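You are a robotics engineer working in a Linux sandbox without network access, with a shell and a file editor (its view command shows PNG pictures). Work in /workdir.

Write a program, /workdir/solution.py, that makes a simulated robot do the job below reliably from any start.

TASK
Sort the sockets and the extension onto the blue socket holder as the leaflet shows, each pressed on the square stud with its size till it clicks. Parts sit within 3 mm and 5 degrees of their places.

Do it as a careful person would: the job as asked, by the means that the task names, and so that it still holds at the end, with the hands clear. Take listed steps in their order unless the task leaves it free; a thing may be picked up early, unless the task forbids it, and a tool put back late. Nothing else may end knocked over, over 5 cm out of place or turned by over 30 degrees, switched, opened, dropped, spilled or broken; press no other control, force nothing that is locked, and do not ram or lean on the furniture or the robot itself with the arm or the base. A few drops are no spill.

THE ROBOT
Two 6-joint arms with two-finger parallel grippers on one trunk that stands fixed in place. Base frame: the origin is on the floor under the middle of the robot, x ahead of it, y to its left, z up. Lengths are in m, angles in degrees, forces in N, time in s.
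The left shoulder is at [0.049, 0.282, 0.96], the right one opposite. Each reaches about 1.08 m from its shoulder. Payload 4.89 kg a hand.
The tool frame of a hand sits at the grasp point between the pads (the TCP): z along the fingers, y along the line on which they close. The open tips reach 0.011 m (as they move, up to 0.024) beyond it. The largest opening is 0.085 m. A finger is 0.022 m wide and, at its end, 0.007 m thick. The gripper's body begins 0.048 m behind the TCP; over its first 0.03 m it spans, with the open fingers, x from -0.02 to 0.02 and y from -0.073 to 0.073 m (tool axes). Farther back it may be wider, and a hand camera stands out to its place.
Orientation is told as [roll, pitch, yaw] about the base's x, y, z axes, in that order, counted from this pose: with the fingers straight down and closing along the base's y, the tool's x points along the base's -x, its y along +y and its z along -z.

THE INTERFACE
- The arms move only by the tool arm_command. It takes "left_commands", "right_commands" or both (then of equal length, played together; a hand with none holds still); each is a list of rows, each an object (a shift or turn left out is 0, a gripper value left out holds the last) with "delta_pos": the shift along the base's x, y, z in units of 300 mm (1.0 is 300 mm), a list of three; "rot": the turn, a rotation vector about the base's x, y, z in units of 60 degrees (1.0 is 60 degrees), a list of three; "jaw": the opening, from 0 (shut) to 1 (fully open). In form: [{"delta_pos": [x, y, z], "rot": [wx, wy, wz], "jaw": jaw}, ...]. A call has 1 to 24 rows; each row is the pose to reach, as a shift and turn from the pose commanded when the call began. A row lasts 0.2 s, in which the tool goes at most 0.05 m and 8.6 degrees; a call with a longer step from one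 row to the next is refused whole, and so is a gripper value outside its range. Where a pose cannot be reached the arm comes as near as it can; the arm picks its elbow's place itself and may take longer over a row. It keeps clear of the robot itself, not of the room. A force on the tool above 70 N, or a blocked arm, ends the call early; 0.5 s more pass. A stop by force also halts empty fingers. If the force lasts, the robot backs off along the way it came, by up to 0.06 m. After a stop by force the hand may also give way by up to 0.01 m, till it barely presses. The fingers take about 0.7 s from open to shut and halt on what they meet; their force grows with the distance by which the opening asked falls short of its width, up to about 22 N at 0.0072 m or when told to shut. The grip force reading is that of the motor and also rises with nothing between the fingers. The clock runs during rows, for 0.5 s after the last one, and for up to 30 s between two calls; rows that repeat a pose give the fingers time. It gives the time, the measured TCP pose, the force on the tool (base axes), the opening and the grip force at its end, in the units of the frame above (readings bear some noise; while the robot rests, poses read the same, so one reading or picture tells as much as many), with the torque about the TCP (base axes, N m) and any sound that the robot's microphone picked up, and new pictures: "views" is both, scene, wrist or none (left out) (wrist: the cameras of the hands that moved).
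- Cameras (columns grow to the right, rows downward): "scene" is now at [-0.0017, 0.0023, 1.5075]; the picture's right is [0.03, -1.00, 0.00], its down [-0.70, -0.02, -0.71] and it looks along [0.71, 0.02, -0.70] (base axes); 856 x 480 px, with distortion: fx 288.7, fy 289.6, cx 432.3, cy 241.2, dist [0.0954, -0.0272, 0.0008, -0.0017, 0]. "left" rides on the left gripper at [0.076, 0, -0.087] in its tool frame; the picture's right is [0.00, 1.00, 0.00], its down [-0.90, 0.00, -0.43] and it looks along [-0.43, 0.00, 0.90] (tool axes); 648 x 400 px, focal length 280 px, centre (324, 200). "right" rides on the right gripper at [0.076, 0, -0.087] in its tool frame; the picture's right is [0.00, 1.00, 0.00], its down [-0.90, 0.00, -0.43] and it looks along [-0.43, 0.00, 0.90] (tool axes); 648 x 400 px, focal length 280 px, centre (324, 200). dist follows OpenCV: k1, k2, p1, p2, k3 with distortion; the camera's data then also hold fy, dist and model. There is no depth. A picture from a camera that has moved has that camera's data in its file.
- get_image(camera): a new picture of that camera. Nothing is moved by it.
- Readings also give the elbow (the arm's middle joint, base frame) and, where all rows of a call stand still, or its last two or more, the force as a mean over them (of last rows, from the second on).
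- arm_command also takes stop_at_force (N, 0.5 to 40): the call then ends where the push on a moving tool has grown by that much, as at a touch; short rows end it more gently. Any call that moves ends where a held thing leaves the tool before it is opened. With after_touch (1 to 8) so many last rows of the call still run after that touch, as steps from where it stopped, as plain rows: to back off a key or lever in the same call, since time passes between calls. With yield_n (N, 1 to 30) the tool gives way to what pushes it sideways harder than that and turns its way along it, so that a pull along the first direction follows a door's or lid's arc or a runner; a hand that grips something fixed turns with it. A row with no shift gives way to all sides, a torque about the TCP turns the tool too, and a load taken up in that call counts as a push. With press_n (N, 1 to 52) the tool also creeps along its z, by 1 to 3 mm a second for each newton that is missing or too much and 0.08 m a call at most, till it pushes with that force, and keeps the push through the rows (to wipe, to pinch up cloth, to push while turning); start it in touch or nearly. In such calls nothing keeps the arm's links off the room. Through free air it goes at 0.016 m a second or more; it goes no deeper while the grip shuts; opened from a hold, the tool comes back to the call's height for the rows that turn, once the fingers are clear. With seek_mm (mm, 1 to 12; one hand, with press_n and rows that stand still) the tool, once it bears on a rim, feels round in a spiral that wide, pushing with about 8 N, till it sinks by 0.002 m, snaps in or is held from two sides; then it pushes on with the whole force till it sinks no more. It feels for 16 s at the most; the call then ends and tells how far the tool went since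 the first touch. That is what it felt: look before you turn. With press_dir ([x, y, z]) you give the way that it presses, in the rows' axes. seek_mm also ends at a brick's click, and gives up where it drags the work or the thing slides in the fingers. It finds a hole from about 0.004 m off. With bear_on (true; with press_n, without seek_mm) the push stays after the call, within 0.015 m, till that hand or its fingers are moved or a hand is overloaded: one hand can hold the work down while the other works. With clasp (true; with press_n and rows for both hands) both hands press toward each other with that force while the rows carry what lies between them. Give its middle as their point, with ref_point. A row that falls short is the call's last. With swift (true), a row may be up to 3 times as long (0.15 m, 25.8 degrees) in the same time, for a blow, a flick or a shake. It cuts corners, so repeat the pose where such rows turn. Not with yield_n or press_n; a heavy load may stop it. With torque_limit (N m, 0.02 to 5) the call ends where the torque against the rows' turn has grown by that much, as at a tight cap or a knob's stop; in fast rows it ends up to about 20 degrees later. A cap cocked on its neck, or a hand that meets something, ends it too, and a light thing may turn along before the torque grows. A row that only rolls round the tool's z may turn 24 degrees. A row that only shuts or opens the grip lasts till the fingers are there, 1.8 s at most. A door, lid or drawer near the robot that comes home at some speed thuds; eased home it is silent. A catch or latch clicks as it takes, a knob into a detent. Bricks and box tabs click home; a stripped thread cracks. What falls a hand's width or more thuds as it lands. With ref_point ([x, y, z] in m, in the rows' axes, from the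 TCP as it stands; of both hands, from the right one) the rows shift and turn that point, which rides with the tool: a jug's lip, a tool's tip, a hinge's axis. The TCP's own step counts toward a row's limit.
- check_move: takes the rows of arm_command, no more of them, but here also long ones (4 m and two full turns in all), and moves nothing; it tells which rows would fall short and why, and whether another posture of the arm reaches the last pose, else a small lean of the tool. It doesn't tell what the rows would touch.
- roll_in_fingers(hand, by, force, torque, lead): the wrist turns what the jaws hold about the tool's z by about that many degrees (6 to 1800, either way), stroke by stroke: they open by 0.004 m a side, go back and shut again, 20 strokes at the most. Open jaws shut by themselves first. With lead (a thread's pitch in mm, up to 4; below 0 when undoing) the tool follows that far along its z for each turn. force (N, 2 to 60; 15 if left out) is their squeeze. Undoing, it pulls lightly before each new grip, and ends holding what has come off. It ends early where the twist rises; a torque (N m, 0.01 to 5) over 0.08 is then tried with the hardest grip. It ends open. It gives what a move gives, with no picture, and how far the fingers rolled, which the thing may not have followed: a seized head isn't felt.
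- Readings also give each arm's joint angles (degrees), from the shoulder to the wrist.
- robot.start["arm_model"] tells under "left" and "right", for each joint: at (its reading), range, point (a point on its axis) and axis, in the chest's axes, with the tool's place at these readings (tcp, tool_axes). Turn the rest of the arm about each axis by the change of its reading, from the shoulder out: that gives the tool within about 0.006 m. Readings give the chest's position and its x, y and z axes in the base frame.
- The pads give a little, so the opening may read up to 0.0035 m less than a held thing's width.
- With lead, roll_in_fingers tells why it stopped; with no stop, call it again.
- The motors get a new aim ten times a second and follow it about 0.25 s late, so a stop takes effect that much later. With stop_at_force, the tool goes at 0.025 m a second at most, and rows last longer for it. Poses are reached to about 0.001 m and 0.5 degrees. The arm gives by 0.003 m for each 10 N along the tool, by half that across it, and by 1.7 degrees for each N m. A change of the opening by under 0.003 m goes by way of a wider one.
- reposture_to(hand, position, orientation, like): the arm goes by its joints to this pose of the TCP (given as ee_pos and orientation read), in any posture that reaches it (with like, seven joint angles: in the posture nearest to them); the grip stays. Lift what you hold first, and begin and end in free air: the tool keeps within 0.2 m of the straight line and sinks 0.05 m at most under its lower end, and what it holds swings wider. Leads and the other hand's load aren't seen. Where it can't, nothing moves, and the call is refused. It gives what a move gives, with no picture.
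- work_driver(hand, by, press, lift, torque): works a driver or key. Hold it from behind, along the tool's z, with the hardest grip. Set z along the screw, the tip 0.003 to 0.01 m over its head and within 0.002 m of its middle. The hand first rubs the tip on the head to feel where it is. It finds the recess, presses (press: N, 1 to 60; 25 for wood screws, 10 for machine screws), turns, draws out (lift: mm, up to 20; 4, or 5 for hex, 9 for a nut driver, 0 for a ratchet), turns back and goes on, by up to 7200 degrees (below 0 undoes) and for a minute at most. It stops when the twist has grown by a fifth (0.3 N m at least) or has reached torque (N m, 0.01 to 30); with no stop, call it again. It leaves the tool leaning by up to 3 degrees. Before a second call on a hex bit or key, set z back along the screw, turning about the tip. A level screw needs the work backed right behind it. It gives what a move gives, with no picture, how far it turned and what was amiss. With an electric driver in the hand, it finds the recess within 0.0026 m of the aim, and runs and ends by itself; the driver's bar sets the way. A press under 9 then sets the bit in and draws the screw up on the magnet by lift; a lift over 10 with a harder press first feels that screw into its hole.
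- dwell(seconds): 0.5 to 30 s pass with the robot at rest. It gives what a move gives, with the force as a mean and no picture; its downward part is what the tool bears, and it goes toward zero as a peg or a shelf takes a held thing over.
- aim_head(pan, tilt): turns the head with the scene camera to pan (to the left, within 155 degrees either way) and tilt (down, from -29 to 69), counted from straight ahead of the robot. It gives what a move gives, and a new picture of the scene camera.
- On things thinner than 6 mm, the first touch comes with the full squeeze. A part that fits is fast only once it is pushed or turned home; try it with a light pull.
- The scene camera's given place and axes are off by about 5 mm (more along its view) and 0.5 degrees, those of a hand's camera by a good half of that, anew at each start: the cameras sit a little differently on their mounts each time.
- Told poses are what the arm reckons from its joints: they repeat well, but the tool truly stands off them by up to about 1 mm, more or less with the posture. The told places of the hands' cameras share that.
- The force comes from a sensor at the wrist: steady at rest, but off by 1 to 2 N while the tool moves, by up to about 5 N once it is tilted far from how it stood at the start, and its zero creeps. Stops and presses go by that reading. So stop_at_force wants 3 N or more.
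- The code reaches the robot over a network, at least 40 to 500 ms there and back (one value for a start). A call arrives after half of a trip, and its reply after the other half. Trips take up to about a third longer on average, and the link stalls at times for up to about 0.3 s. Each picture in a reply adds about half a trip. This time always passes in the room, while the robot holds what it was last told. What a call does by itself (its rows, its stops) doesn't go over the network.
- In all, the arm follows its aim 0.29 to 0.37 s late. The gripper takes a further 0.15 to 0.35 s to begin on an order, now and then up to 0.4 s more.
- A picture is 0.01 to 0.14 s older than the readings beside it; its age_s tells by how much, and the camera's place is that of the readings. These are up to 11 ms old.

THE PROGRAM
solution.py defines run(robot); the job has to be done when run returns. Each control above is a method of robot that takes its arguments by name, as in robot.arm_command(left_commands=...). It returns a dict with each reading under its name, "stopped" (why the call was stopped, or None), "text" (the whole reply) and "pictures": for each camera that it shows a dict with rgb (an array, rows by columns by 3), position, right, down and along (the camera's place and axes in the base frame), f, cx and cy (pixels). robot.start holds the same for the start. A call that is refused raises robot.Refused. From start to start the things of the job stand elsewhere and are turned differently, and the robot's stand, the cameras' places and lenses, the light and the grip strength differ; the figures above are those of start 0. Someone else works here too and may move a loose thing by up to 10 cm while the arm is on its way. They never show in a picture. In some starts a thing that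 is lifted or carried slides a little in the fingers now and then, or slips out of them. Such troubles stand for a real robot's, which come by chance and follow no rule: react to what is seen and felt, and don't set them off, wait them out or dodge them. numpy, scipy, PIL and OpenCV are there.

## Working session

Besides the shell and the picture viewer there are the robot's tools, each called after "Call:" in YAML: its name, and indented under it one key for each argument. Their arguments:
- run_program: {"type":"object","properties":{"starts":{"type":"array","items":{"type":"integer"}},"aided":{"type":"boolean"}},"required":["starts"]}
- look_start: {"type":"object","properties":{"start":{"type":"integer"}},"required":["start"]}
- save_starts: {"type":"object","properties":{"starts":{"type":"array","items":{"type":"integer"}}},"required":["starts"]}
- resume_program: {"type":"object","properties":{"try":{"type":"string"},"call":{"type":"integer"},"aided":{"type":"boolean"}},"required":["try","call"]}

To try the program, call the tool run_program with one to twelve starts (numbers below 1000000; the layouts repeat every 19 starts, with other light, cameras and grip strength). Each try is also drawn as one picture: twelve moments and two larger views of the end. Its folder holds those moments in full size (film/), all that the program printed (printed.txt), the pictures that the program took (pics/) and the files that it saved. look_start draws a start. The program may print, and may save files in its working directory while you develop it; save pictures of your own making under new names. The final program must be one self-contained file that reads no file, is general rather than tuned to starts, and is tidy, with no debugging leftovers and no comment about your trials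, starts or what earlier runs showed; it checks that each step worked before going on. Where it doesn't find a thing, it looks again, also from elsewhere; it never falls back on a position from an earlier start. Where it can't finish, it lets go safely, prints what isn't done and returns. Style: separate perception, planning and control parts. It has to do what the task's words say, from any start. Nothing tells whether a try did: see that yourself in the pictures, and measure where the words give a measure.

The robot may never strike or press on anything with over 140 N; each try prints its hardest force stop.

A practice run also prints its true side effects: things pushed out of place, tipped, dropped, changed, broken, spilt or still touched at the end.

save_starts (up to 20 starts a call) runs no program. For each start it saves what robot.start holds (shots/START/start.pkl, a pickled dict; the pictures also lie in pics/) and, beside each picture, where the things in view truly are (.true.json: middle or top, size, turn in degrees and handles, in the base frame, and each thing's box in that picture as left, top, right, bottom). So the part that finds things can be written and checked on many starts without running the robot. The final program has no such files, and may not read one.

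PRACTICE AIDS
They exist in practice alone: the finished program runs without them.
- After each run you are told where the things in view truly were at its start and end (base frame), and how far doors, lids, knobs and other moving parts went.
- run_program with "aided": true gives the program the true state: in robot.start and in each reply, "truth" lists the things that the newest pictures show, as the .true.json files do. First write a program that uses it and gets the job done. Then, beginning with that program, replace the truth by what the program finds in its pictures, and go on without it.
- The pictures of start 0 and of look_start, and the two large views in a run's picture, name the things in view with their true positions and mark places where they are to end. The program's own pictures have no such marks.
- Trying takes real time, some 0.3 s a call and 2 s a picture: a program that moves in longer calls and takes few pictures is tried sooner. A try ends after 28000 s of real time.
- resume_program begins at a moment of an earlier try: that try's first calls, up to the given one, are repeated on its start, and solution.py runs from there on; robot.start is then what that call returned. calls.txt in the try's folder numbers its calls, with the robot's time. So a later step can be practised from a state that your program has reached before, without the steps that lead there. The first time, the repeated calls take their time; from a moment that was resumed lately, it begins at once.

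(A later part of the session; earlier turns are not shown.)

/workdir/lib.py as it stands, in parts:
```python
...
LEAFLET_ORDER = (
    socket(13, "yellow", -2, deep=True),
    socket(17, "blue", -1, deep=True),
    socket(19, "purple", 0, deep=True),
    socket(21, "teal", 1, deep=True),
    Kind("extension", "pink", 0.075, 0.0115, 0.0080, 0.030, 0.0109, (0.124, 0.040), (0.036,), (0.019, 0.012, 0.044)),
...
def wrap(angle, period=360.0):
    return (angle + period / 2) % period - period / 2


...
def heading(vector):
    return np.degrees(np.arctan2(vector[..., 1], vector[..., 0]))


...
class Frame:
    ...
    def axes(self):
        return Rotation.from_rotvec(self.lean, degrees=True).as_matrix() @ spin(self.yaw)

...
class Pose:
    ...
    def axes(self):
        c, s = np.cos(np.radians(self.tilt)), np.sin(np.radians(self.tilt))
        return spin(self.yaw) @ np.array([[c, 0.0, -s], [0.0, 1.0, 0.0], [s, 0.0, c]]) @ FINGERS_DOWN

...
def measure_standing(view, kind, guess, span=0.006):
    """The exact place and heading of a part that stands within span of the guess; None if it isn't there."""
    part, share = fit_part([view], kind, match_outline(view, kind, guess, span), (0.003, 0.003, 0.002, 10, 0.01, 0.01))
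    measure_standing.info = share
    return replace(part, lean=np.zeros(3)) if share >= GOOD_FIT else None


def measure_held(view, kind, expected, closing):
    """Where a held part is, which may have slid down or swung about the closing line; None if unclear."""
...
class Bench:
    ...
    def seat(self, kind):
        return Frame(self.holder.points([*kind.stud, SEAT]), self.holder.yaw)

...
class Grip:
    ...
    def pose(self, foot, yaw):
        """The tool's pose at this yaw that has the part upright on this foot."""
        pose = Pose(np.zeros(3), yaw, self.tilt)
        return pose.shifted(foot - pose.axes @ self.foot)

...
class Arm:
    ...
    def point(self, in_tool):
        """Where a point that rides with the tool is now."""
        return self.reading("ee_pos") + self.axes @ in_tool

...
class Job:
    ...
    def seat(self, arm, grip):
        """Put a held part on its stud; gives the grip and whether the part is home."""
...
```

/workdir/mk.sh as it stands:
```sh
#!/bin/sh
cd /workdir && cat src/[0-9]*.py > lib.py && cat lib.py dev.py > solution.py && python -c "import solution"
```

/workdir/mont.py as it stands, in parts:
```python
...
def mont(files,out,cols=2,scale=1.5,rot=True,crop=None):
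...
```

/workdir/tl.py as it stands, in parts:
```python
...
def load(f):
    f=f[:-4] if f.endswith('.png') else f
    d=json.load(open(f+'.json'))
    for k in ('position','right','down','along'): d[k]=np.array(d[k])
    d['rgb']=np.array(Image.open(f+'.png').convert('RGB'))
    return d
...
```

```bash
cd /workdir && cat > dev.py <<'EOF'


# ---- development logging (not part of the final program) ----
import pickle as _pickle, time as _time, traceback as _tb
np.set_printoptions(precision=1, suppress=True, linewidth=200)
_FAULT=0.0
_LOG=[]; _CALLS=[]; _S={'n':0,'pics':0,'doom':None,'faults':0}; _EV=[]
def _p(*a):
    line=' '.join(str(x) for x in a).replace('np.float64','').replace('np.int64','').replace('array','')
    _LOG.append(f"[{_S['n']}] "+line)
_print=print
def print(*a): _p('!!',*a); _print(f"[{_S['n']}]",*a)
class _Robot:
    def __init__(s,r): s._r=r; s.start=r.start; s.Refused=r.Refused; s.truth={}
    def __getattr__(s,name):
        f=getattr(s._r,name)
        def g(**k):
            d=_S['doom']
            if d and name=='arm_command' and len(k)==1 and d[0].load and d[0].side+'_commands' in k:
                key=d[0].side+'_commands'; rows=k[key]
                if d[1]<len(rows):
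                    k={key:[dict(r,jaw=min(1,(d[0].width+.015)/.085)) if i>=d[1] else r for i,r in enumerate(rows)]}
                    f(**k); _S['n']+=1; _S['doom']=None; _S['faults']+=1; _p('FAULT')
                    k={key:[{'jaw':0.0}]}
                else: d[1]-=len(rows)
            out=f(**k); _S['n']+=1
            _CALLS.append((name,k,{a:b for a,b in out.items() if a not in ('pictures','text')}))
            if out.get('heard') and out['heard']!='snap': _p('HEARD',out['heard'])
            if out.get('stopped') and 'as much as was asked' not in out['stopped']: _p('STOP',out['stopped'])
            return out
        return g
def _wrap(obj,name,after):
    f=obj[name] if isinstance(obj,dict) else getattr(obj,name)
    def g(*a,**k):
        r=f(*a,**k); after(r,*a,**k); return r
    if isinstance(obj,dict): obj[name]=g
    else: setattr(obj,name,staticmethod(g) if isinstance(obj.__dict__[name],staticmethod) else g)
_G=globals()
def _fr(r): return r and (r.foot*1e3,'tip',round(r.tipped),'hd',round(heading(r.axes[:,2])))
def _doom(r,arm,*a):
    _S['doom']=[arm,int(_S['rng'].integers(1,26))] if _S['rng'].random()<_FAULT and _S.get('last') is not arm.load.kind else None
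    if _S['doom']: _S['last']=arm.load.kind
    _p('   grasp w',arm.width)
_wrap(Arm,'grasp',_doom)
_wrap(_G,'fit_holder',lambda r,v,g,*a,**k:_p('   holder',r[1].foot*1e3,round(r[1].yaw,2),round(r[0],2),*((r[2][:3]*1e3,np.degrees(r[2][3:])) if k.get('calibrate') else ())))
_wrap(_G,'find_holder',lambda r,*a,**k:_p('   find_holder',r and (r.foot*1e3,r.yaw),getattr(find_holder,'info',0)))
_wrap(_G,'measure_standing',lambda r,v,k,g,*a:_p('   standing',r and ((r.foot-g.foot)*1e3,round(wrap(r.yaw-g.yaw,360/k.corners),1)),round(measure_standing.info,2)))
_wrap(_G,'find_anyhow',lambda r,*a:_p('   anyhow',[(round(s,2),*_fr(f)) for s,f in r[:3]]))
_wrap(_G,'identify',lambda r,v,b,k,pl:_p('  IDENTIFY',k.name,'at',pl*1e3,'->',_fr(r)))
_wrap(_G,'plan_rescue',lambda r,b,k:(_p('  RESCUE',r and (r.side,round(r.cost,1),'w',r.width,r.play,'take',r.take.at*1e3,round(r.take.yaw),r.take.tilt,'leave',r.leave.at*1e3,r.leave.yaw,round(r.leave.tilt),r.upright)),_EV.append('none' if not r else 'up' if r.upright else 'lay')))
_wrap(Scout,'watch_grip',lambda r,arm,v,g:_p('   grip',r.foot*1e3,round(r.tilt,1),round(r.twist,1),'q',round(measure_held.info,2),'w',arm.width,'CHANGED' if np.linalg.norm(r.foot-g.foot)>.0025 else ''))
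_wrap(Job,'hover',lambda r,s,k,a:_p(k.name,'plan',*((r.side,'tilt',r.grip.tilt,'yaw',r.yaw,'foot',r.grip.foot*1e3,'cost',round(r.cost,1),'spot',r.spot) if r else ('NONE',)),'at',s.bench.loose[k].foot*1e3))
_wrap(Job,'try_on',lambda r,s,arm,g,yaw,seek:_p('  TRY',round(arm.pose.yaw,1),'seek' if seek else '','depth',round(r*1e3,1),'off',(arm.point(g.foot)-s.bench.seat(g.kind).foot)[:2]*1e3))
_wrap(Job,'press_home',lambda r,s,arm,g:_p('  PRESS','snap' if arm.clicked else 'SILENT',r,(arm.point(g.foot)-s.bench.seat(g.kind).foot)*1e3))
_wrap(Scout,'note_standing',lambda r,s,v:_p('  note_standing missing',[x.name for x in LEAFLET_ORDER if x not in s.bench.loose and x not in s.bench.seated]))
_wrap(Arm,'touch_down',lambda r,s,z:_p('   touch_down',r,round((s.pose.at[2]-z)*1e3,1)))
_run=run
def run(robot):
    t0=_time.time(); _S['rng']=np.random.default_rng(int(robot.start['left_ee_pos'][0]*1e4))
    try: _run(_Robot(robot))
    except Exception: _p(_tb.format_exc()); _print(_tb.format_exc()[-600:])
    _pickle.dump(_CALLS,open('calls.pkl','wb'))
    open('dev.txt','w').write('\n'.join(_LOG)+'\n')
    _print('snaps',sum('PRESS snap' in l for l in _LOG),'tries',sum('TRY' in l for l in _LOG),'seeks',sum('seek depth' in l for l in _LOG),'slides',sum('CHANGED' in l for l in _LOG),'faults',_S['faults'],*_EV,'real',round(_time.time()-t0))
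EOF
sed -i 's/^_FAULT=.*/_FAULT=0.5/' dev.py && ./mk.sh && python -m pyflakes lib.py 2>&1 | head
```

```text
python3.13: No module named pyflakes
```

Call:
run_program:
  starts: [40,41,42,43]

```text
start 40: the program ran to its end; ended at 3085 s after 1141 calls; force stops 0; side effects: none; picture: runs/016_start40/film.png
truly, at the start (base frame, m): socket holder middle [0.601, -0.005, 0.753], turned -16.0 degrees; banded short socket middle [0.58, -0.295, 0.759], turned 79.0 degrees; banded short socket middle [0.481, 0.157, 0.759], turned -136.0 degrees; banded short socket middle [0.706, -0.21, 0.759], turned -48.0 degrees; banded short socket middle [0.806, 0.182, 0.759], turned -149.0 degrees; banded short socket middle [0.536, -0.266, 0.759], turned -175.0 degrees; banded short socket middle [0.745, 0.166, 0.759], turned 152.0 degrees; banded short socket middle [0.668, -0.32, 0.759], turned -31.0 degrees; banded deep socket middle [0.535, 0.145, 0.778], turned 173.0 degrees; banded deep socket middle [0.598, -0.452, 0.778], turned -37.0 degrees; banded deep socket middle [0.611, 0.169, 0.778], turned -139.0 degrees; banded deep socket middle [0.462, -0.256, 0.778], turned -179.0 degrees; banded short extension middle [0.913, 0.157, 0.777], turned 164.0 degrees; maxi fuse middle [0.612, -0.58, 0.765], turned -90.0 degrees; maxi fuse middle [0.566, -0.58, 0.765], turned -90.0 degrees; maxi fuse middle [0.658, -0.58, 0.765], turned -90.0 degrees
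truly, at the end (base frame, m): socket holder middle [0.592, -0.016, 0.753], turned -21.0 degrees; banded short socket middle [0.46, 0.007, 0.775], turned 160.0 degrees; banded short socket middle [0.501, -0.008, 0.775], turned -111.0 degrees; banded short socket middle [0.542, -0.024, 0.775], turned -110.0 degrees; banded short socket middle [0.583, -0.039, 0.775], turned -20.0 degrees; banded short socket middle [0.623, -0.054, 0.776], turned -110.0 degrees; banded short socket middle [0.665, -0.069, 0.776], turned -21.0 degrees; banded short socket middle [0.678, -0.361, 0.756], turned 25.0 degrees; banded deep socket middle [0.49, 0.065, 0.794], turned 160.0 degrees; banded deep socket middle [0.548, 0.044, 0.795], turned -21.0 degrees; banded deep socket middle [0.606, 0.022, 0.794], turned -111.0 degrees; banded deep socket middle [0.664, 0.001, 0.795], turned 160.0 degrees; banded short extension middle [0.722, -0.022, 0.794], turned 159.0 degrees; maxi fuse middle [0.566, -0.58, 0.765], turned -90.0 degrees; maxi fuse middle [0.612, -0.58, 0.765], turned -90.0 degrees; maxi fuse middle [0.658, -0.58, 0.765], turned -90.0 degrees
[272] socket 12: it slipped out of the fingers
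[377] socket 14: it slipped out of the fingers
[510] socket 22: it slipped out of the fingers
[517] socket 22: no hand gets at it
[524] socket 22: no hand gets at it
[531] socket 22: no hand gets at it
[538] socket 22: no hand gets at it
[550] socket 22: the fingers didn't close on it
[563] socket 22: the fingers didn't close on it
[570] socket 22: no hand gets at it
[577] socket 22: no hand gets at it
[589] socket 22: the fingers didn't close on it
[597] socket 22: no hand gets at it
[604] socket 22: no hand gets at it
[611] socket 22: no hand gets at it
[618] socket 22: no hand gets at it
[639] socket 17: it isn't seen on its stud
[652] socket 17: it isn't between the fingers
[666] socket 17: it isn't between the fingers
[680] socket 17: it isn't between the fingers
[696] socket 17: it isn't between the fingers
[711] socket 17: it isn't between the fingers
[726] socket 17: it isn't between the fingers
[740] socket 17: it isn't between the fingers
[754] socket 17: it isn't between the fingers
[765] socket 17: it isn't where it was
[779] socket 17: it isn't between the fingers
[793] socket 17: it isn't between the fingers
[804] socket 17: it isn't where it was
[818] socket 17: it isn't between the fingers
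[832] socket 17: it isn't between the fingers
[840] socket 19: it isn't seen on its stud
[850] socket 19: it isn't where it was
[861] socket 19: it isn't where it was
[872] socket 19: it isn't where it was
[883] socket 19: it isn't where it was
[894] socket 19: it isn't where it was
[905] socket 19: it isn't where it was
[916] socket 19: it isn't where it was
[927] socket 19: it isn't where it was
[960] socket 19: it slipped out of the fingers
[1042] socket 22: no hand gets at it
[1049] socket 22: no hand gets at it
[1056] socket 22: no hand gets at it
[1063] socket 22: no hand gets at it
[1070] socket 22: no hand gets at it
[1077] socket 22: no hand gets at it
[1089] socket 22: the fingers didn't close on it
[1096] socket 22: no hand gets at it
[1103] socket 22: no hand gets at it
[1110] socket 22: no hand gets at it
[1117] socket 22: no hand gets at it
[1124] socket 22: no hand gets at it
[1131] socket 22: no hand gets at it
[1138] socket 22: no hand gets at it
[1141] Not on the holder: socket 17, socket 22.
snaps 12 tries 25 seeks 0 slides 1 faults 5 up none none none none lay up none none lay none none none none up lay up none none none none none none up none none none none none none none real 2397

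start 41: the program ran to its end; ended at 3271 s after 1327 calls; force stops 0; side effects: sk short socket on the floor; picture: runs/016_start41/film.png
truly, at the start (base frame, m): socket holder middle [0.775, -0.044, 0.753], turned -91.0 degrees; banded short socket middle [0.665, -0.253, 0.759], turned -17.0 degrees; banded short socket middle [0.637, 0.054, 0.759], turned -94.0 degrees; banded short socket middle [0.715, -0.304, 0.759], turned 16.0 degrees; banded short socket middle [0.641, 0.208, 0.759], turned -37.0 degrees; banded short socket middle [0.935, -0.281, 0.759], turned 136.0 degrees; banded short socket middle [0.841, 0.244, 0.759], turned -180.0 degrees; banded short socket middle [0.644, -0.156, 0.759], turned -108.0 degrees; banded deep socket middle [0.738, 0.182, 0.778], turned 28.0 degrees; banded deep socket middle [0.801, -0.288, 0.778], turned -32.0 degrees; banded deep socket middle [0.911, -0.063, 0.778], turned 51.0 degrees; banded deep socket middle [1.037, -0.275, 0.778], turned -154.0 degrees; banded short extension middle [0.933, 0.127, 0.777], turned -50.0 degrees; maxi fuse middle [0.716, -0.53, 0.765], turned -90.0 degrees; maxi fuse middle [0.762, -0.53, 0.765], turned -90.0 degrees; maxi fuse middle [0.808, -0.53, 0.765], turned -90.0 degrees
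truly, at the end (base frame, m): socket holder middle [0.775, -0.041, 0.753], turned -92.0 degrees; banded short socket middle [0.754, 0.091, 0.775], turned -1.0 degrees; banded short socket middle [0.753, 0.047, 0.775], turned 178.0 degrees; banded short socket middle [0.752, 0.003, 0.775], turned 89.0 degrees; banded short socket middle [0.751, -0.041, 0.775], turned -2.0 degrees; banded short socket middle [0.75, -0.085, 0.775], turned -180.0 degrees; banded short socket middle [0.749, -0.128, 0.776], turned -91.0 degrees; banded short socket middle [0.709, 1.275, 0.016], turned -147.0 degrees; banded deep socket middle [0.819, 0.082, 0.794], turned -2.0 degrees; banded deep socket middle [0.816, 0.021, 0.795], turned -92.0 degrees; banded deep socket middle [0.815, -0.042, 0.794], turned 88.0 degrees; banded deep socket middle [0.814, -0.104, 0.794], turned 179.0 degrees; banded short extension middle [0.812, -0.166, 0.794], turned -91.0 degrees; maxi fuse middle [0.716, -0.53, 0.765], turned -90.0 degrees; clear panel lid middle [0.662, -0.73, 0.77], turned -90.0 degrees; maxi fuse middle [0.762, -0.53, 0.765], turned -90.0 degrees
] socket 22: the fingers didn't close on it
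[680] socket 22: the fingers didn't close on it
[692] socket 22: the fingers didn't close on it
[704] socket 22: the fingers didn't close on it
[713] deep socket 17: it isn't seen on its stud
[727] deep socket 17: it isn't between the fingers
[741] deep socket 17: it isn't between the fingers
[755] deep socket 17: it isn't between the fingers
[769] deep socket 17: it isn't between the fingers
[783] deep socket 17: it isn't between the fingers
[797] deep socket 17: it isn't between the fingers
[812] deep socket 17: it isn't between the fingers
[827] deep socket 17: it isn't between the fingers
[843] deep socket 17: it isn't between the fingers
[857] deep socket 17: it isn't between the fingers
[872] deep socket 17: it isn't between the fingers
[886] deep socket 17: it isn't between the fingers
[901] deep socket 17: it isn't between the fingers
[916] deep socket 17: it isn't between the fingers
[934] socket 19: it isn't seen on its stud
[947] socket 19: it isn't between the fingers
[961] socket 19: it isn't between the fingers
[975] socket 19: it isn't between the fingers
[989] socket 19: it isn't between the fingers
[1004] socket 19: it isn't between the fingers
[1018] socket 19: it isn't between the fingers
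[1032] socket 19: it isn't between the fingers
[1043] socket 19: it isn't where it was
[1057] socket 19: it isn't between the fingers
[1071] socket 19: it isn't between the fingers
[1085] socket 19: it isn't between the fingers
[1099] socket 19: it isn't between the fingers
[1114] socket 19: it isn't between the fingers
[1128] socket 19: it isn't between the fingers
[1140] socket 22: the fingers didn't close on it
[1153] socket 22: the fingers didn't close on it
[1160] socket 22: no hand gets at it
[1167] socket 22: no hand gets at it
[1180] socket 22: the fingers didn't close on it
[1187] socket 22: no hand gets at it
[1199] socket 22: the fingers didn't close on it
[1225] socket 22: the fingers didn't close on it
[1252] socket 22: the fingers didn't close on it
[1285] socket 22: the fingers didn't close on it
[1297] socket 22: the fingers didn't close on it
[1304] socket 22: no hand gets at it
[1317] socket 22: the fingers didn't close on it
[1324] socket 22: no hand gets at it
[1327] Not on the holder: deep socket 17, socket 19, socket 22.
snaps 11 tries 22 seeks 0 slides 1 faults 5 lay up up none up up lay none up up none up up up lay up lay lay none none up none lay up lay lay lay none lay none real 2488

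start 42: the program ran to its end; ended at 7385 s after 3148 calls; force stops 0; side effects: none; picture: runs/016_start42/film.png
truly, at the start (base frame, m): socket holder middle [0.694, 0.046, 0.753], turned -92.0 degrees; banded short socket middle [0.577, -0.269, 0.759], turned 177.0 degrees; banded short socket middle [0.486, 0.122, 0.759], turned -179.0 degrees; banded short socket middle [0.659, -0.24, 0.759], turned -100.0 degrees; banded short socket middle [0.477, 0.04, 0.759], turned 126.0 degrees; banded short socket middle [0.528, -0.23, 0.759], turned 170.0 degrees; banded short socket middle [0.538, 0.081, 0.759], turned 65.0 degrees; banded short socket middle [0.567, -0.156, 0.759], turned -19.0 degrees; banded deep socket middle [0.496, 0.246, 0.778], turned 111.0 degrees; banded deep socket middle [0.561, -0.087, 0.778], turned -9.0 degrees; banded deep socket middle [0.574, 0.208, 0.778], turned -12.0 degrees; banded deep socket middle [0.796, -0.215, 0.778], turned -43.0 degrees; banded short extension middle [0.504, 0.378, 0.777], turned -27.0 degrees; maxi fuse middle [0.612, -0.48, 0.765], turned -90.0 degrees; maxi fuse middle [0.566, -0.48, 0.765], turned -90.0 degrees; maxi fuse middle [0.658, -0.48, 0.765], turned -90.0 degrees
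truly, at the end (base frame, m): socket holder middle [0.667, 0.058, 0.753], turned -91.0 degrees; banded short socket middle [0.644, 0.191, 0.775], turned 0.0 degrees; banded short socket middle [0.643, 0.147, 0.775], turned 180.0 degrees; banded short socket middle [0.643, 0.103, 0.775], turned -91.0 degrees; banded short socket middle [0.642, 0.059, 0.775], turned -1.0 degrees; banded short socket middle [0.642, 0.015, 0.775], turned 89.0 degrees; banded short socket middle [0.643, -0.03, 0.776], turned 89.0 degrees; banded short socket middle [0.618, -0.136, 0.759], turned -32.0 degrees; banded deep socket middle [0.707, 0.182, 0.796], turned 89.0 degrees; banded deep socket middle [0.708, 0.12, 0.794], turned -89.0 degrees; banded deep socket middle [0.706, 0.058, 0.796], turned -91.0 degrees; banded deep socket middle [0.707, -0.004, 0.795], turned 180.0 degrees; banded short extension middle [0.706, -0.066, 0.794], turned 0.0 degrees; maxi fuse middle [0.566, -0.48, 0.765], turned -90.0 degrees; clear panel lid middle [0.512, -0.68, 0.77], turned -90.0 degrees; maxi fuse middle [0.612, -0.48, 0.765], turned -90.0 degrees
it isn't between the fingers
[2071] deep socket 17: it isn't between the fingers
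[2086] deep socket 17: it isn't between the fingers
[2100] deep socket 17: it isn't between the fingers
[2114] deep socket 17: it isn't between the fingers
[2128] deep socket 17: it isn't between the fingers
[2142] deep socket 17: it isn't between the fingers
[2175] deep socket 19: it isn't seen on its stud
[2185] deep socket 19: it isn't where it was
[2196] deep socket 19: it isn't where it was
[2207] deep socket 19: it isn't where it was
[2218] deep socket 19: it isn't where it was
[2229] deep socket 19: it isn't where it was
[2240] deep socket 19: it isn't where it was
[2251] deep socket 19: it isn't where it was
[2262] deep socket 19: it isn't where it was
[2273] deep socket 19: it isn't where it was
[2284] deep socket 19: it isn't where it was
[2295] deep socket 19: it isn't where it was
[2306] deep socket 19: it isn't where it was
[2317] deep socket 19: it isn't where it was
[2328] deep socket 19: it isn't where it was
[2414] deep socket 21: it slipped out of the fingers
[2524] socket 19: it isn't seen on its stud
[2538] socket 19: it isn't between the fingers
[2552] socket 19: it isn't between the fingers
[2566] socket 19: it isn't between the fingers
[2579] socket 19: it isn't between the fingers
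[2593] socket 19: it isn't between the fingers
[2607] socket 19: it isn't between the fingers
[2618] socket 19: it isn't where it was
[2632] socket 19: it isn't between the fingers
[2647] socket 19: it isn't between the fingers
[2662] socket 19: it isn't between the fingers
[2678] socket 19: it isn't between the fingers
[2693] socket 19: it isn't between the fingers
[2707] socket 19: it isn't between the fingers
[2721] socket 19: it isn't between the fingers
[2753] socket 22: it slipped out of the fingers
[2787] socket 22: the fingers didn't close on it
[2815] socket 22: the fingers didn't close on it
[2828] socket 22: the fingers didn't close on it
[2870] socket 22: the fingers didn't close on it
[2899] socket 22: the fingers didn't close on it
[2933] socket 22: the fingers didn't close on it
[2976] socket 22: the fingers didn't close on it
[3013] socket 22: no hand gets at it
[3145] socket 22: it isn't to be seen on the bench
[3148] Not on the holder: deep socket 13, deep socket 19, socket 19, socket 22.
snaps 11 tries 23 seeks 1 slides 2 faults 8 lay lay lay lay up lay up up lay up up none lay lay none up up up up up up up lay up up lay up lay up lay lay lay none real 5573

start 43: the program ran to its end; ended at 3135 s after 1269 calls; force stops 0; side effects: none; picture: runs/016_start43/film.png
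truly, at the start (base frame, m): socket holder middle [0.781, 0.037, 0.753], turned -93.0 degrees; banded short socket middle [0.846, -0.21, 0.759], turned 56.0 degrees; banded short socket middle [0.9, 0.333, 0.759], turned 6.0 degrees; banded short socket middle [0.572, -0.338, 0.759], turned 36.0 degrees; banded short socket middle [0.751, 0.253, 0.759], turned -44.0 degrees; banded short socket middle [0.677, -0.134, 0.759], turned -105.0 degrees; banded short socket middle [0.684, 0.314, 0.759], turned 32.0 degrees; banded short socket middle [0.702, -0.245, 0.759], turned 165.0 degrees; banded deep socket middle [0.854, 0.253, 0.778], turned 86.0 degrees; banded deep socket middle [0.788, -0.378, 0.778], turned -17.0 degrees; banded deep socket middle [0.627, 0.24, 0.778], turned 37.0 degrees; banded deep socket middle [0.658, -0.025, 0.778], turned 106.0 degrees; banded short extension middle [0.673, 0.121, 0.777], turned -8.0 degrees; maxi fuse middle [0.666, -0.48, 0.765], turned -90.0 degrees; maxi fuse middle [0.712, -0.48, 0.765], turned -90.0 degrees
truly, at the end (base frame, m): socket holder middle [0.781, 0.038, 0.753], turned -93.0 degrees; banded short socket middle [0.764, 0.171, 0.775], turned -2.0 degrees; banded short socket middle [0.765, 0.127, 0.782], turned -4.0 degrees; banded short socket middle [0.759, 0.083, 0.775], turned 177.0 degrees; banded short socket middle [0.756, 0.039, 0.775], turned -4.0 degrees; banded short socket middle [0.754, -0.004, 0.776], turned 176.0 degrees; banded short socket middle [0.752, -0.048, 0.776], turned 87.0 degrees; banded short socket middle [0.781, -0.181, 0.759], turned -116.0 degrees; banded deep socket middle [0.829, 0.159, 0.794], turned 86.0 degrees; banded deep socket middle [0.825, 0.097, 0.794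], turned -3.0 degrees; banded deep socket middle [0.822, 0.035, 0.795], turned -4.0 degrees; banded deep socket middle [0.818, -0.027, 0.794], turned 177.0 degrees; banded short extension middle [0.814, -0.088, 0.794], turned -3.0 degrees; maxi fuse middle [0.666, -0.48, 0.765], turned -90.0 degrees; clear panel lid middle [0.612, -0.68, 0.77], turned -90.0 degrees; maxi fuse middle [0.712, -0.48, 0.765], turned -90.0 degrees
364] socket 12: it isn't between the fingers
[376] socket 12: it isn't where it was
[391] socket 12: it isn't between the fingers
[407] socket 12: it isn't between the fingers
[418] socket 12: it isn't where it was
[429] socket 12: it isn't where it was
[440] socket 12: it isn't where it was
[451] socket 12: it isn't where it was
[462] socket 12: it isn't where it was
[475] socket 13: it slipped out of the fingers
[673] socket 22: it slipped out of the fingers
[686] socket 22: the fingers didn't close on it
[699] socket 22: the fingers didn't close on it
[711] socket 22: the fingers didn't close on it
[723] socket 22: the fingers didn't close on it
[735] socket 22: the fingers didn't close on it
[747] socket 22: the fingers didn't close on it
[773] socket 22: the fingers didn't close on it
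[785] socket 22: the fingers didn't close on it
[797] socket 22: the fingers didn't close on it
[823] socket 22: the fingers didn't close on it
[849] socket 22: the fingers didn't close on it
[856] socket 22: no hand gets at it
[870] socket 22: the fingers didn't close on it
[890] socket 12: it isn't where it was
[901] socket 12: it isn't where it was
[912] socket 12: it isn't where it was
[923] socket 12: it isn't where it was
[934] socket 12: it isn't where it was
[945] socket 12: it isn't where it was
[956] socket 12: it isn't where it was
[967] socket 12: it isn't where it was
[978] socket 12: it isn't where it was
[989] socket 12: it isn't where it was
[1000] socket 12: it isn't where it was
[1011] socket 12: it isn't where it was
[1025] socket 12: it isn't between the fingers
[1036] socket 12: it isn't where it was
[1060] socket 22: the fingers didn't close on it
[1087] socket 22: the fingers didn't close on it
[1114] socket 22: the fingers didn't close on it
[1127] socket 22: the fingers didn't close on it
[1134] socket 22: no hand gets at it
[1142] socket 22: no hand gets at it
[1154] socket 22: the fingers didn't close on it
[1194] socket 22: the fingers didn't close on it
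[1201] socket 22: no hand gets at it
[1214] socket 22: the fingers didn't close on it
[1228] socket 22: the fingers didn't close on it
[1240] socket 22: the fingers didn't close on it
[1253] socket 22: the fingers didn't close on it
[1266] socket 22: the fingers didn't close on it
[1269] Not on the holder: socket 12, socket 22.
snaps 10 tries 18 seeks 0 slides 0 faults 4 none none lay up up up up up up up up up up up up up none up lay lay lay lay none none lay up none up up up up up real 2336
```

```bash
cd /workdir; cat > lg.sh <<'EOF'
#!/bin/sh
# lg.sh run from to [pattern to drop]
awk -v a=$2 -v b=$3 '{n=substr($1,2)+0} n>=a && n<=b' runs/$1/dev.txt | grep -v "${4:-    holder}" | cut -c1-${5:-210} | sed 's/  */ /g'
EOF
chmod +x lg.sh; ./lg.sh 016_start40 505 552; echo; ./lg.sh 016_start40 630 655 zzz; ls runs/016_start40/pics | sed -n '1,3p;$p'
```

```text
[506] standing (([-0.5, -0.1, 0.8]), (0.4)) 0.88
[507] grasp w 0.0316
[508] grip [ 0.6 0.3 45.7] -0.4 -23.5 q 0.9 w 0.0316 
[509] FAULT
[510] !! socket 22: it slipped out of the fingers
[517] anyhow [((0.53), ([676. , -68.2, 769.5]), 'tip', 86, 'hd', 172), ((0.45), ([688. , -40.4, 812.6]), 'tip', 109, 'hd', -167), ((0.44), ([675.3, -72.1, 798.6]), 'tip', 176, 'hd', -169)]
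[517] standing None 0.28
[517] standing None 0.19
[517] standing None 0.29
[517] standing None 0.22
[517] standing None 0.18
[517] standing None 0.29
[517] IDENTIFY socket 22 at [720. -67.1 895.3] -> (([676. , -68.2, 769.5]), 'tip', 86, 'hd', 172)
[517] RESCUE None
[517] !! socket 22: no hand gets at it
[524] anyhow [((0.61), ([673.6, -66.9, 761.6]), 'tip', 80, 'hd', 164), ((0.43), ([666. , -10.5, 762. ]), 'tip', 79, 'hd', 70), ((0.38), ([584.4, -46.4, 806.5]), 'tip', 115, 'hd', 74)]
[524] IDENTIFY socket 22 at [657.2 -65.4 770.9] -> (([673.6, -66.9, 761.6]), 'tip', 80, 'hd', 164)
[524] RESCUE None
[524] !! socket 22: no hand gets at it
[531] anyhow [((0.67), ([672.8, -65.2, 764.7]), 'tip', 78, 'hd', 163), ((0.43), ([604.3, -25.8, 798.8]), 'tip', 41, 'hd', 127), ((0.37), ([660. , -9.6, 763. ]), 'tip', 90, 'hd', 65)]
[531] IDENTIFY socket 22 at [655.6 -61.8 764.9] -> (([672.8, -65.2, 764.7]), 'tip', 78, 'hd', 163)
[531] RESCUE None
[531] !! socket 22: no hand gets at it
[538] anyhow [((0.65), ([673.1, -65.8, 762.8]), 'tip', 78, 'hd', 162), ((0.38), ([660. , -9.5, 764.5]), 'tip', 91, 'hd', 65), ((0.35), ([662.3, -9.7, 761.3]), 'tip', 90, 'hd', 86)]
[538] IDENTIFY socket 22 at [655.1 -59.6 768.6] -> (([673.1, -65.8, 762.8]), 'tip', 78, 'hd', 162)
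[538] RESCUE None
[538] !! socket 22: no hand gets at it
[545] anyhow [((0.63), ([672.2, -65.5, 764.8]), 'tip', 77, 'hd', 161), ((0.41), ([661. , -9.9, 761.7]), 'tip', 86, 'hd', 65), ((0.37), ([584.4, -45.6, 808.4]), 'tip', 118, 'hd', 73)]
[545] IDENTIFY socket 22 at [655.4 -60.1 766.9] -> (([672.2, -65.5, 764.8]), 'tip', 77, 'hd', 161)
[545] RESCUE ('right', (31.2), 'w', 0.0317, 0.012, 'take', ([651.1, -58.3, 797.4]), 161, 0, 'leave', ([ 620. , -150. , 784.2]), (0.0), -13, np.False_)
[550] !! socket 22: the fingers didn't close on it

[630] holder [594.3 -16.6 742.3] -20.38 0.61
[630] holder [594.2 -16.3 742.6] -20.24 0.69
[630] holder [594.1 -16.4 742.9] -20.23 0.7
[630] standing (([ 0.4, 0.3, -1. ]), (28.3)) 0.94
[631] holder [594.4 -16.3 742.2] -20.25 0.66
[631] holder [594.2 -16.7 742.4] -20.4 0.58
[631] holder [594.4 -16.3 742.3] -20.24 0.65
[631] standing (([-0.3, 0.3, -0. ]), (29.8)) 0.93
[632] holder [594.4 -16.4 742.3] -20.29 0.66
[632] holder [594.3 -16.6 742.3] -20.38 0.61
[632] holder [594.3 -16.6 742.3] -20.36 0.61
[632] standing (([-1. , 0.8, 0.5]), (1.5)) 0.83
[633] holder [594.5 -16.4 742. ] -20.3 0.66
[633] holder [594.3 -16.6 742.2] -20.37 0.61
[633] holder [594.4 -16.6 742.1] -20.37 0.63
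[633] standing (([-6.3, 1.8, 3.2]), (29.4)) 0.62
[635] holder [594.8 -15.8 741.8] -20.15 0.89
[635] standing (([-5. , 0.7, 4. ]), (29.5)) 0.78
[637] holder [594.8 -15.8 741.4] -20.14 0.9
[637] standing (([-4.2, 0. , 2.8]), (-28.2)) 0.81
[639] holder [594.7 -15.9 741.7] -20.13 0.85
[639] standing (([-4.1, 1.4, 2.7]), (-30.0)) 0.75
[639] !! socket 17: it isn't seen on its stud
[645] holder [594.4 -15.8 741.5] -20.14 0.9
[645] anyhow [((0.39), ([627.9, -55.1, 757.9]), 'tip', 7, 'hd', 159), ((0.39), ([627.5, -54.9, 758.4]), 'tip', 6, 'hd', 157), ((0.21), ([609. , -71.4, 812.8]), 'tip', 160, 'hd', -15)]
[645] standing (([-4.3, 1.6, 1.7]), (7.8)) 0.69
[645] IDENTIFY socket 17 at [627.4 -54.5 757.9] -> (([623.5, -53.7, 758.7]), 'tip', 0, 'hd', 0)
[647] standing (([-1.8, -0.3, 3.9]), (-0.0)) 0.81
[647] socket 17 plan right tilt 0 yaw 5.0 foot [ 0. 0. 32.1] cost 6.3 spot None at [621.8 -54.1 762.6]
[652] standing None 0.36
[652] !! socket 17: it isn't between the fingers
000_left.json
000_left.png
000_right.json
999_right.png
```

```bash
cd /workdir && cat mont.py; ls runs/016_start40/pics | grep png | awk -F_ '$1+0>=508 && $1+0<=652' | tr '\n' ' '
```

```text
import sys
from PIL import Image, ImageDraw
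def mont(files,out,cols=2,scale=1.5,rot=True,crop=None):
    ims=[]
    for f in files:
        im=Image.open(f).convert('RGB')
        if crop: im=im.crop(crop)
        if rot: im=im.rotate(180)
        im=im.resize((int(im.width*scale),int(im.height*scale)),Image.LANCZOS)
        ImageDraw.Draw(im).text((3,3),f[-22:],fill=(255,255,0))
        ims.append(im)
    w=max(i.width for i in ims);h=max(i.height for i in ims)
    W=Image.new('RGB',(w*cols,h*((len(ims)+cols-1)//cols)))
    for i,im in enumerate(ims): W.paste(im,((i%cols)*w,(i//cols)*h))
    W.save(out)
508_right.png 511_right.png 517_right.png 520_right.png 527_right.png 531_left.png 536_left.png 538_left.png 540_left.png 543_left.png 550_left.png 554_right.png 559_right.png 561_right.png 566_right.png 568_right.png 570_right.png 573_right.png 576_right.png 578_right.png 581_right.png 583_right.png 585_right.png 588_right.png 590_right.png 592_right.png 595_right.png 597_right.png 599_right.png 609_right.png 611_right.png 613_right.png 621_right.png 623_right.png 625_right.png 629_right.png 631_right.png 633_right.png 636_right.png 638_right.png 640_right.png 649_right.png 651_right.png 
```

```bash
cd /workdir && sed -n '508,518p' runs/016_start40/calls.txt; ls runs/016_start40/pics | grep -c png; grep -c get_image runs/016_start40/calls.txt; ls runs/016_start40/pics | grep png | sort -n | sed -n '1,12p;$p' | tr '\n' ' '; grep -n "get_image\|aim_head" runs/016_start40/calls.txt | head -10 | tr '\n' ' '
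```

```text
508 1190.8 s get_image
509 1195.8 s arm_command
510 1197.8 s arm_command
511 1199.5 s arm_command
512 1202.8 s arm_command
513 1203.1 s get_image
514 1207.6 s arm_command
515 1207.9 s get_image
516 1212.4 s arm_command
517 1212.7 s get_image
518 1217.6 s arm_command
398
394
000_left.png 000_right.png 000_scene.png 004_scene.png 007_left.png 009_left.png 012_left.png 014_left.png 017_left.png 019_left.png 022_left.png 024_left.png 1209_right.png 3:3 8.2 s aim_head 5:5 22.8 s get_image 7:7 26.8 s get_image 9:9 30.8 s get_image 11:11 34.8 s get_image 13:13 48.6 s get_image 15:15 51.2 s get_image 17:17 54.0 s get_image 19:19 56.9 s get_image 21:21 59.7 s get_image 
```

```bash
cd /workdir && cat > pv.py <<'EOF'
# pv.py run scale cols call [call...]  -> pics/m.png ; shows the pictures of these get_image calls
import sys,glob,os
from mont import mont
def pic(run,call):
    calls=[int(l.split()[0]) for l in open(f'runs/{run}/calls.txt') if 'get_image' in l or 'aim_head' in l]
    files=sorted(glob.glob(f'runs/{run}/pics/*.png'),key=lambda f:int(os.path.basename(f).split('_')[0]))[3:]
    return files[max(i for i,c in enumerate(calls) if c<=call)]
if __name__=='__main__':
    run=sys.argv[1]; F=[pic(run,int(c)) for c in sys.argv[4:]]; print([f[-14:] for f in F])
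    mont(F,'pics/m.png',cols=int(sys.argv[3]),scale=float(sys.argv[2]),rot=False)
EOF
python pv.py 016_start40 1.2 2 515 522 635 652
```

```text
['/568_right.png', '/576_right.png', '/692_right.png', '/710_right.png']
```

View /workdir/pics/m.png

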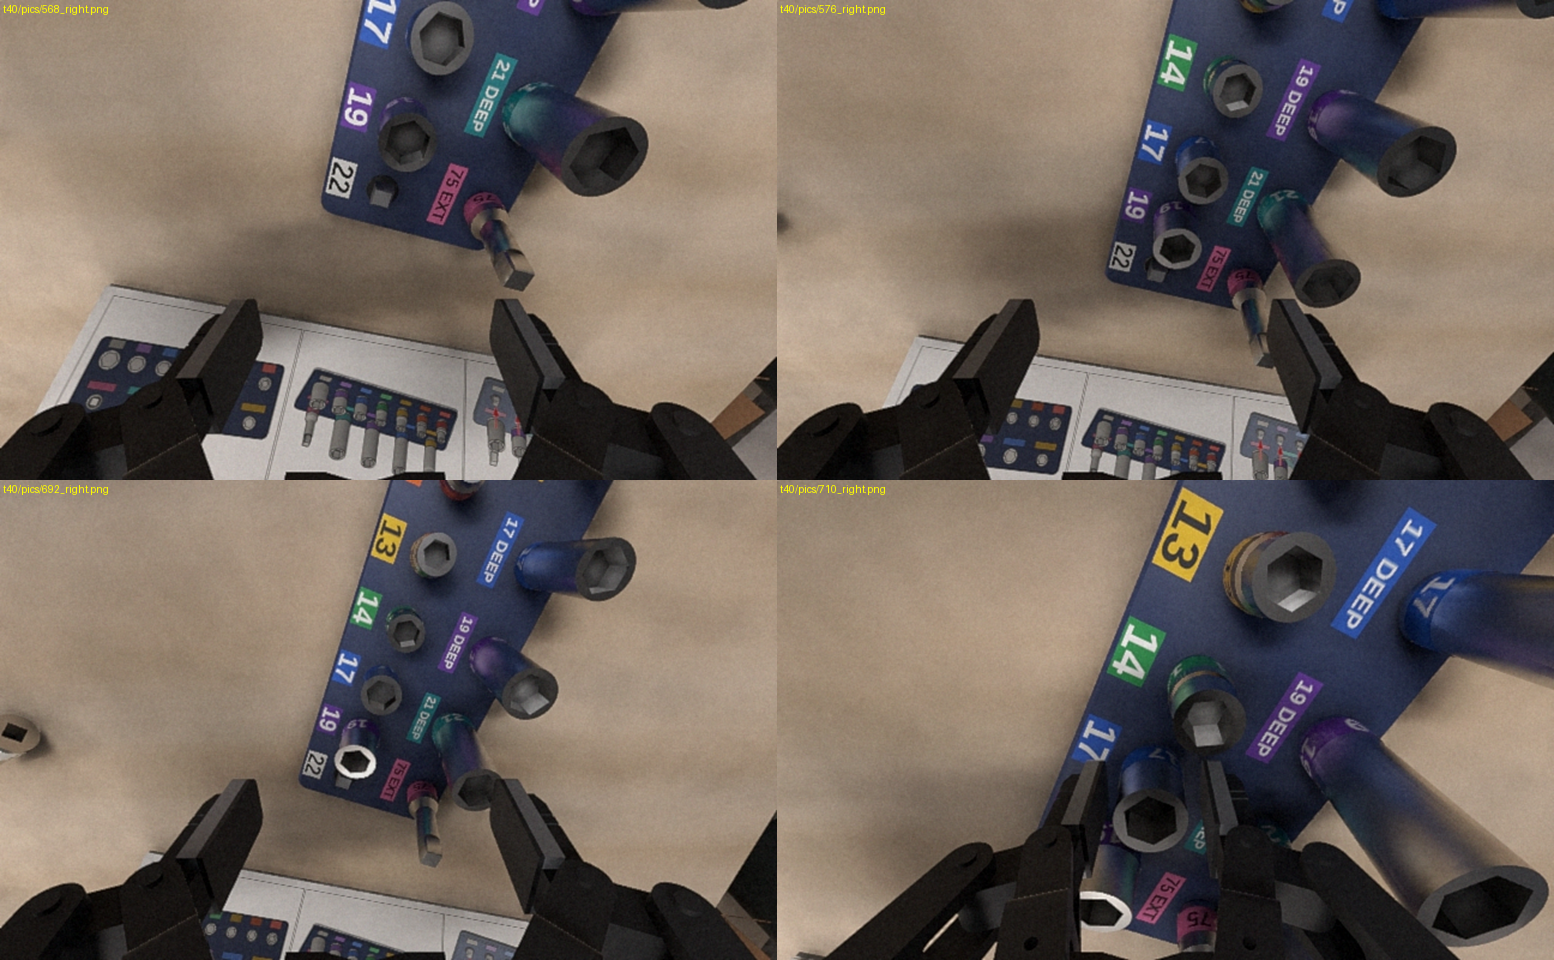

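```bash
cd /workdir && ./lg.sh 016_start41 705 728 zzz; ./lg.sh 016_start41 926 947; echo; grep -n "deep socket 17 plan\|socket 19 plan" runs/016_start41/dev.txt | head -3 | cut -c1-40;  grep -A12 "PRESS" runs/016_start41/dev.txt | grep "standing" | head -24 | awk 'NR%2==1' | cut -c1-80; python pv.py 016_start41 1.2 2 709 711 930 932
```

```text
[706] holder [775.4 -41.4 740. ] -91.5 0.7
[706] holder [775.4 -41.4 740. ] -91.51 0.7
[706] holder [775.4 -41.4 740. ] -91.51 0.7
[706] standing (([ 0.6, 1.5, -0.9]), (-19.9)) 0.64
[707] holder [775.4 -41.4 740.1] -91.5 0.7
[707] holder [775.4 -41.5 740.1] -91.5 0.7
[707] holder [775.4 -41.5 740.1] -91.5 0.7
[707] standing (([-2.2, 2.8, 0.2]), (-25.2)) 0.62
[709] holder [774.9 -41.2 740.2] -91.45 0.94
[709] standing (([-2.7, 2.9, 1.5]), (1.0)) 0.75
[711] holder [775.2 -41.4 739.9] -91.46 0.94
[711] standing (([-2. , 2.9, 0.1]), (-0.1)) 0.76
[713] holder [775.2 -41.6 740. ] -91.47 0.88
[713] standing (([-2.4, 3.6, 1.6]), (-0.2)) 0.79
[713] !! deep socket 17: it isn't seen on its stud
[720] holder [776.2 -39.5 739.9] -91.68 0.97
[720] anyhow [((0.32), ([819.9, 20.8, 752.3]), 'tip', 4, 'hd', 149), ((0.24), ([797.4, 25.5, 754.8]), 'tip', 21, 'hd', 2), ((0.21), ([804.1, 16.9, 789.6]), 'tip', 5, 'hd', 161)]
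[720] standing (([-4.2, 3.9, 5.7]), (27.8)) 0.81
[720] IDENTIFY deep socket 17 at [816.8 19.4 756.2] -> (([815.8, 24. , 756.4]), 'tip', 0, 'hd', 0)
[722] standing (([-0.3, -0. , 0.3]), (1.6)) 0.81
[722] deep socket 17 plan left tilt 0 yaw -40.0 foot [ 0. 0. 58.1] cost 2.6 spot None at [815.5 23.9 756.7]
[727] standing None 0.5
[727] !! deep socket 17: it isn't between the fingers
[926] standing (([ 0.5, -0.7, 0.8]), (28.4)) 0.86
[927] standing (([ 1.2, -0.9, 0.1]), (-28.4)) 0.89
[928] standing (([3.4, 0.9, 0.1]), (-0.0)) 0.79
[930] standing (([ 4.6, 1. , -2.4]), (0.6)) 0.76
[932] standing (([ 4.1, 1.8, -2.3]), (0.5)) 0.76
[934] standing (([ 3.7, 0.5, -0.7]), (1.5)) 0.78
[934] !! socket 19: it isn't seen on its stud
[940] anyhow [((0.32), ([ 751.6, -131.7, 742.3]), 'tip', 15, 'hd', 47), ((0.29), ([ 792.8, -148.9, 758.6]), 'tip', 93, 'hd', -88), ((0.28), ([ 733.6, -114.7, 807.7]), 'tip', 102, 'hd', 106)]
[940] standing (([-0.1, 2.9, 10.8]), (29.4)) 0.69
[940] standing None 0.4
[940] standing None 0.26
[940] standing (([ 3.2, 1.3, -1.6]), (-28.9)) 0.74
[940] IDENTIFY socket 19 at [ 747.4 -128.6 756. ] -> (([ 750.8, -127.6, 756.3]), 'tip', 0, 'hd', 0)
[942] standing (([ 0.4, -0.7, -0.6]), (4.7)) 0.58
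[942] socket 19 plan right tilt 20 yaw -45.0 foot [ 8.6 0. 37.5] cost 5.2 spot None at [ 751.2 -128.3 755.7]
[947] standing None 0.44
[947] !! socket 19: it isn't between the fingers

28:[77] deep socket 17 plan right tilt 0
52:[106] deep socket 19 plan right tilt 
82:[172] deep socket 19 plan left tilt 0
[74]    standing (([-0.1, -0. ,  0.2]), (28.9)) 0.89
[82]    standing (([ 0.1, -0.1,  0.3]), (-0.3)) 0.9
[106]    standing (([ 0.9, -0.9, -0.2]), (-9.0)) 0.86
[189]    standing (([-0. , -0.2, -0.1]), (-0.6)) 0.9
[197]    standing (([ 0.2,  0.2, -0. ]), (-1.4)) 0.78
[269]    standing (([0.1, 1.1, 0.4]), (40.5)) 0.77
[287]    standing (([-0.3,  0.3,  0.6]), (1.2)) 0.74
[294]    standing (([ 0.2,  0.2, -0.5]), (-0.2)) 0.85
[311]    standing (([1.6, 1. , 0.1]), (25.8)) 0.89
[327]    standing None 0.21
[406]    standing (([ 0.4, -0.2,  0. ]), (17.5)) 0.93
[433]    standing (([ 0. , -0.1,  0.2]), (0.9)) 0.9
['/768_right.png', '/770_right.png', '/994_right.png', '/997_right.png']
```

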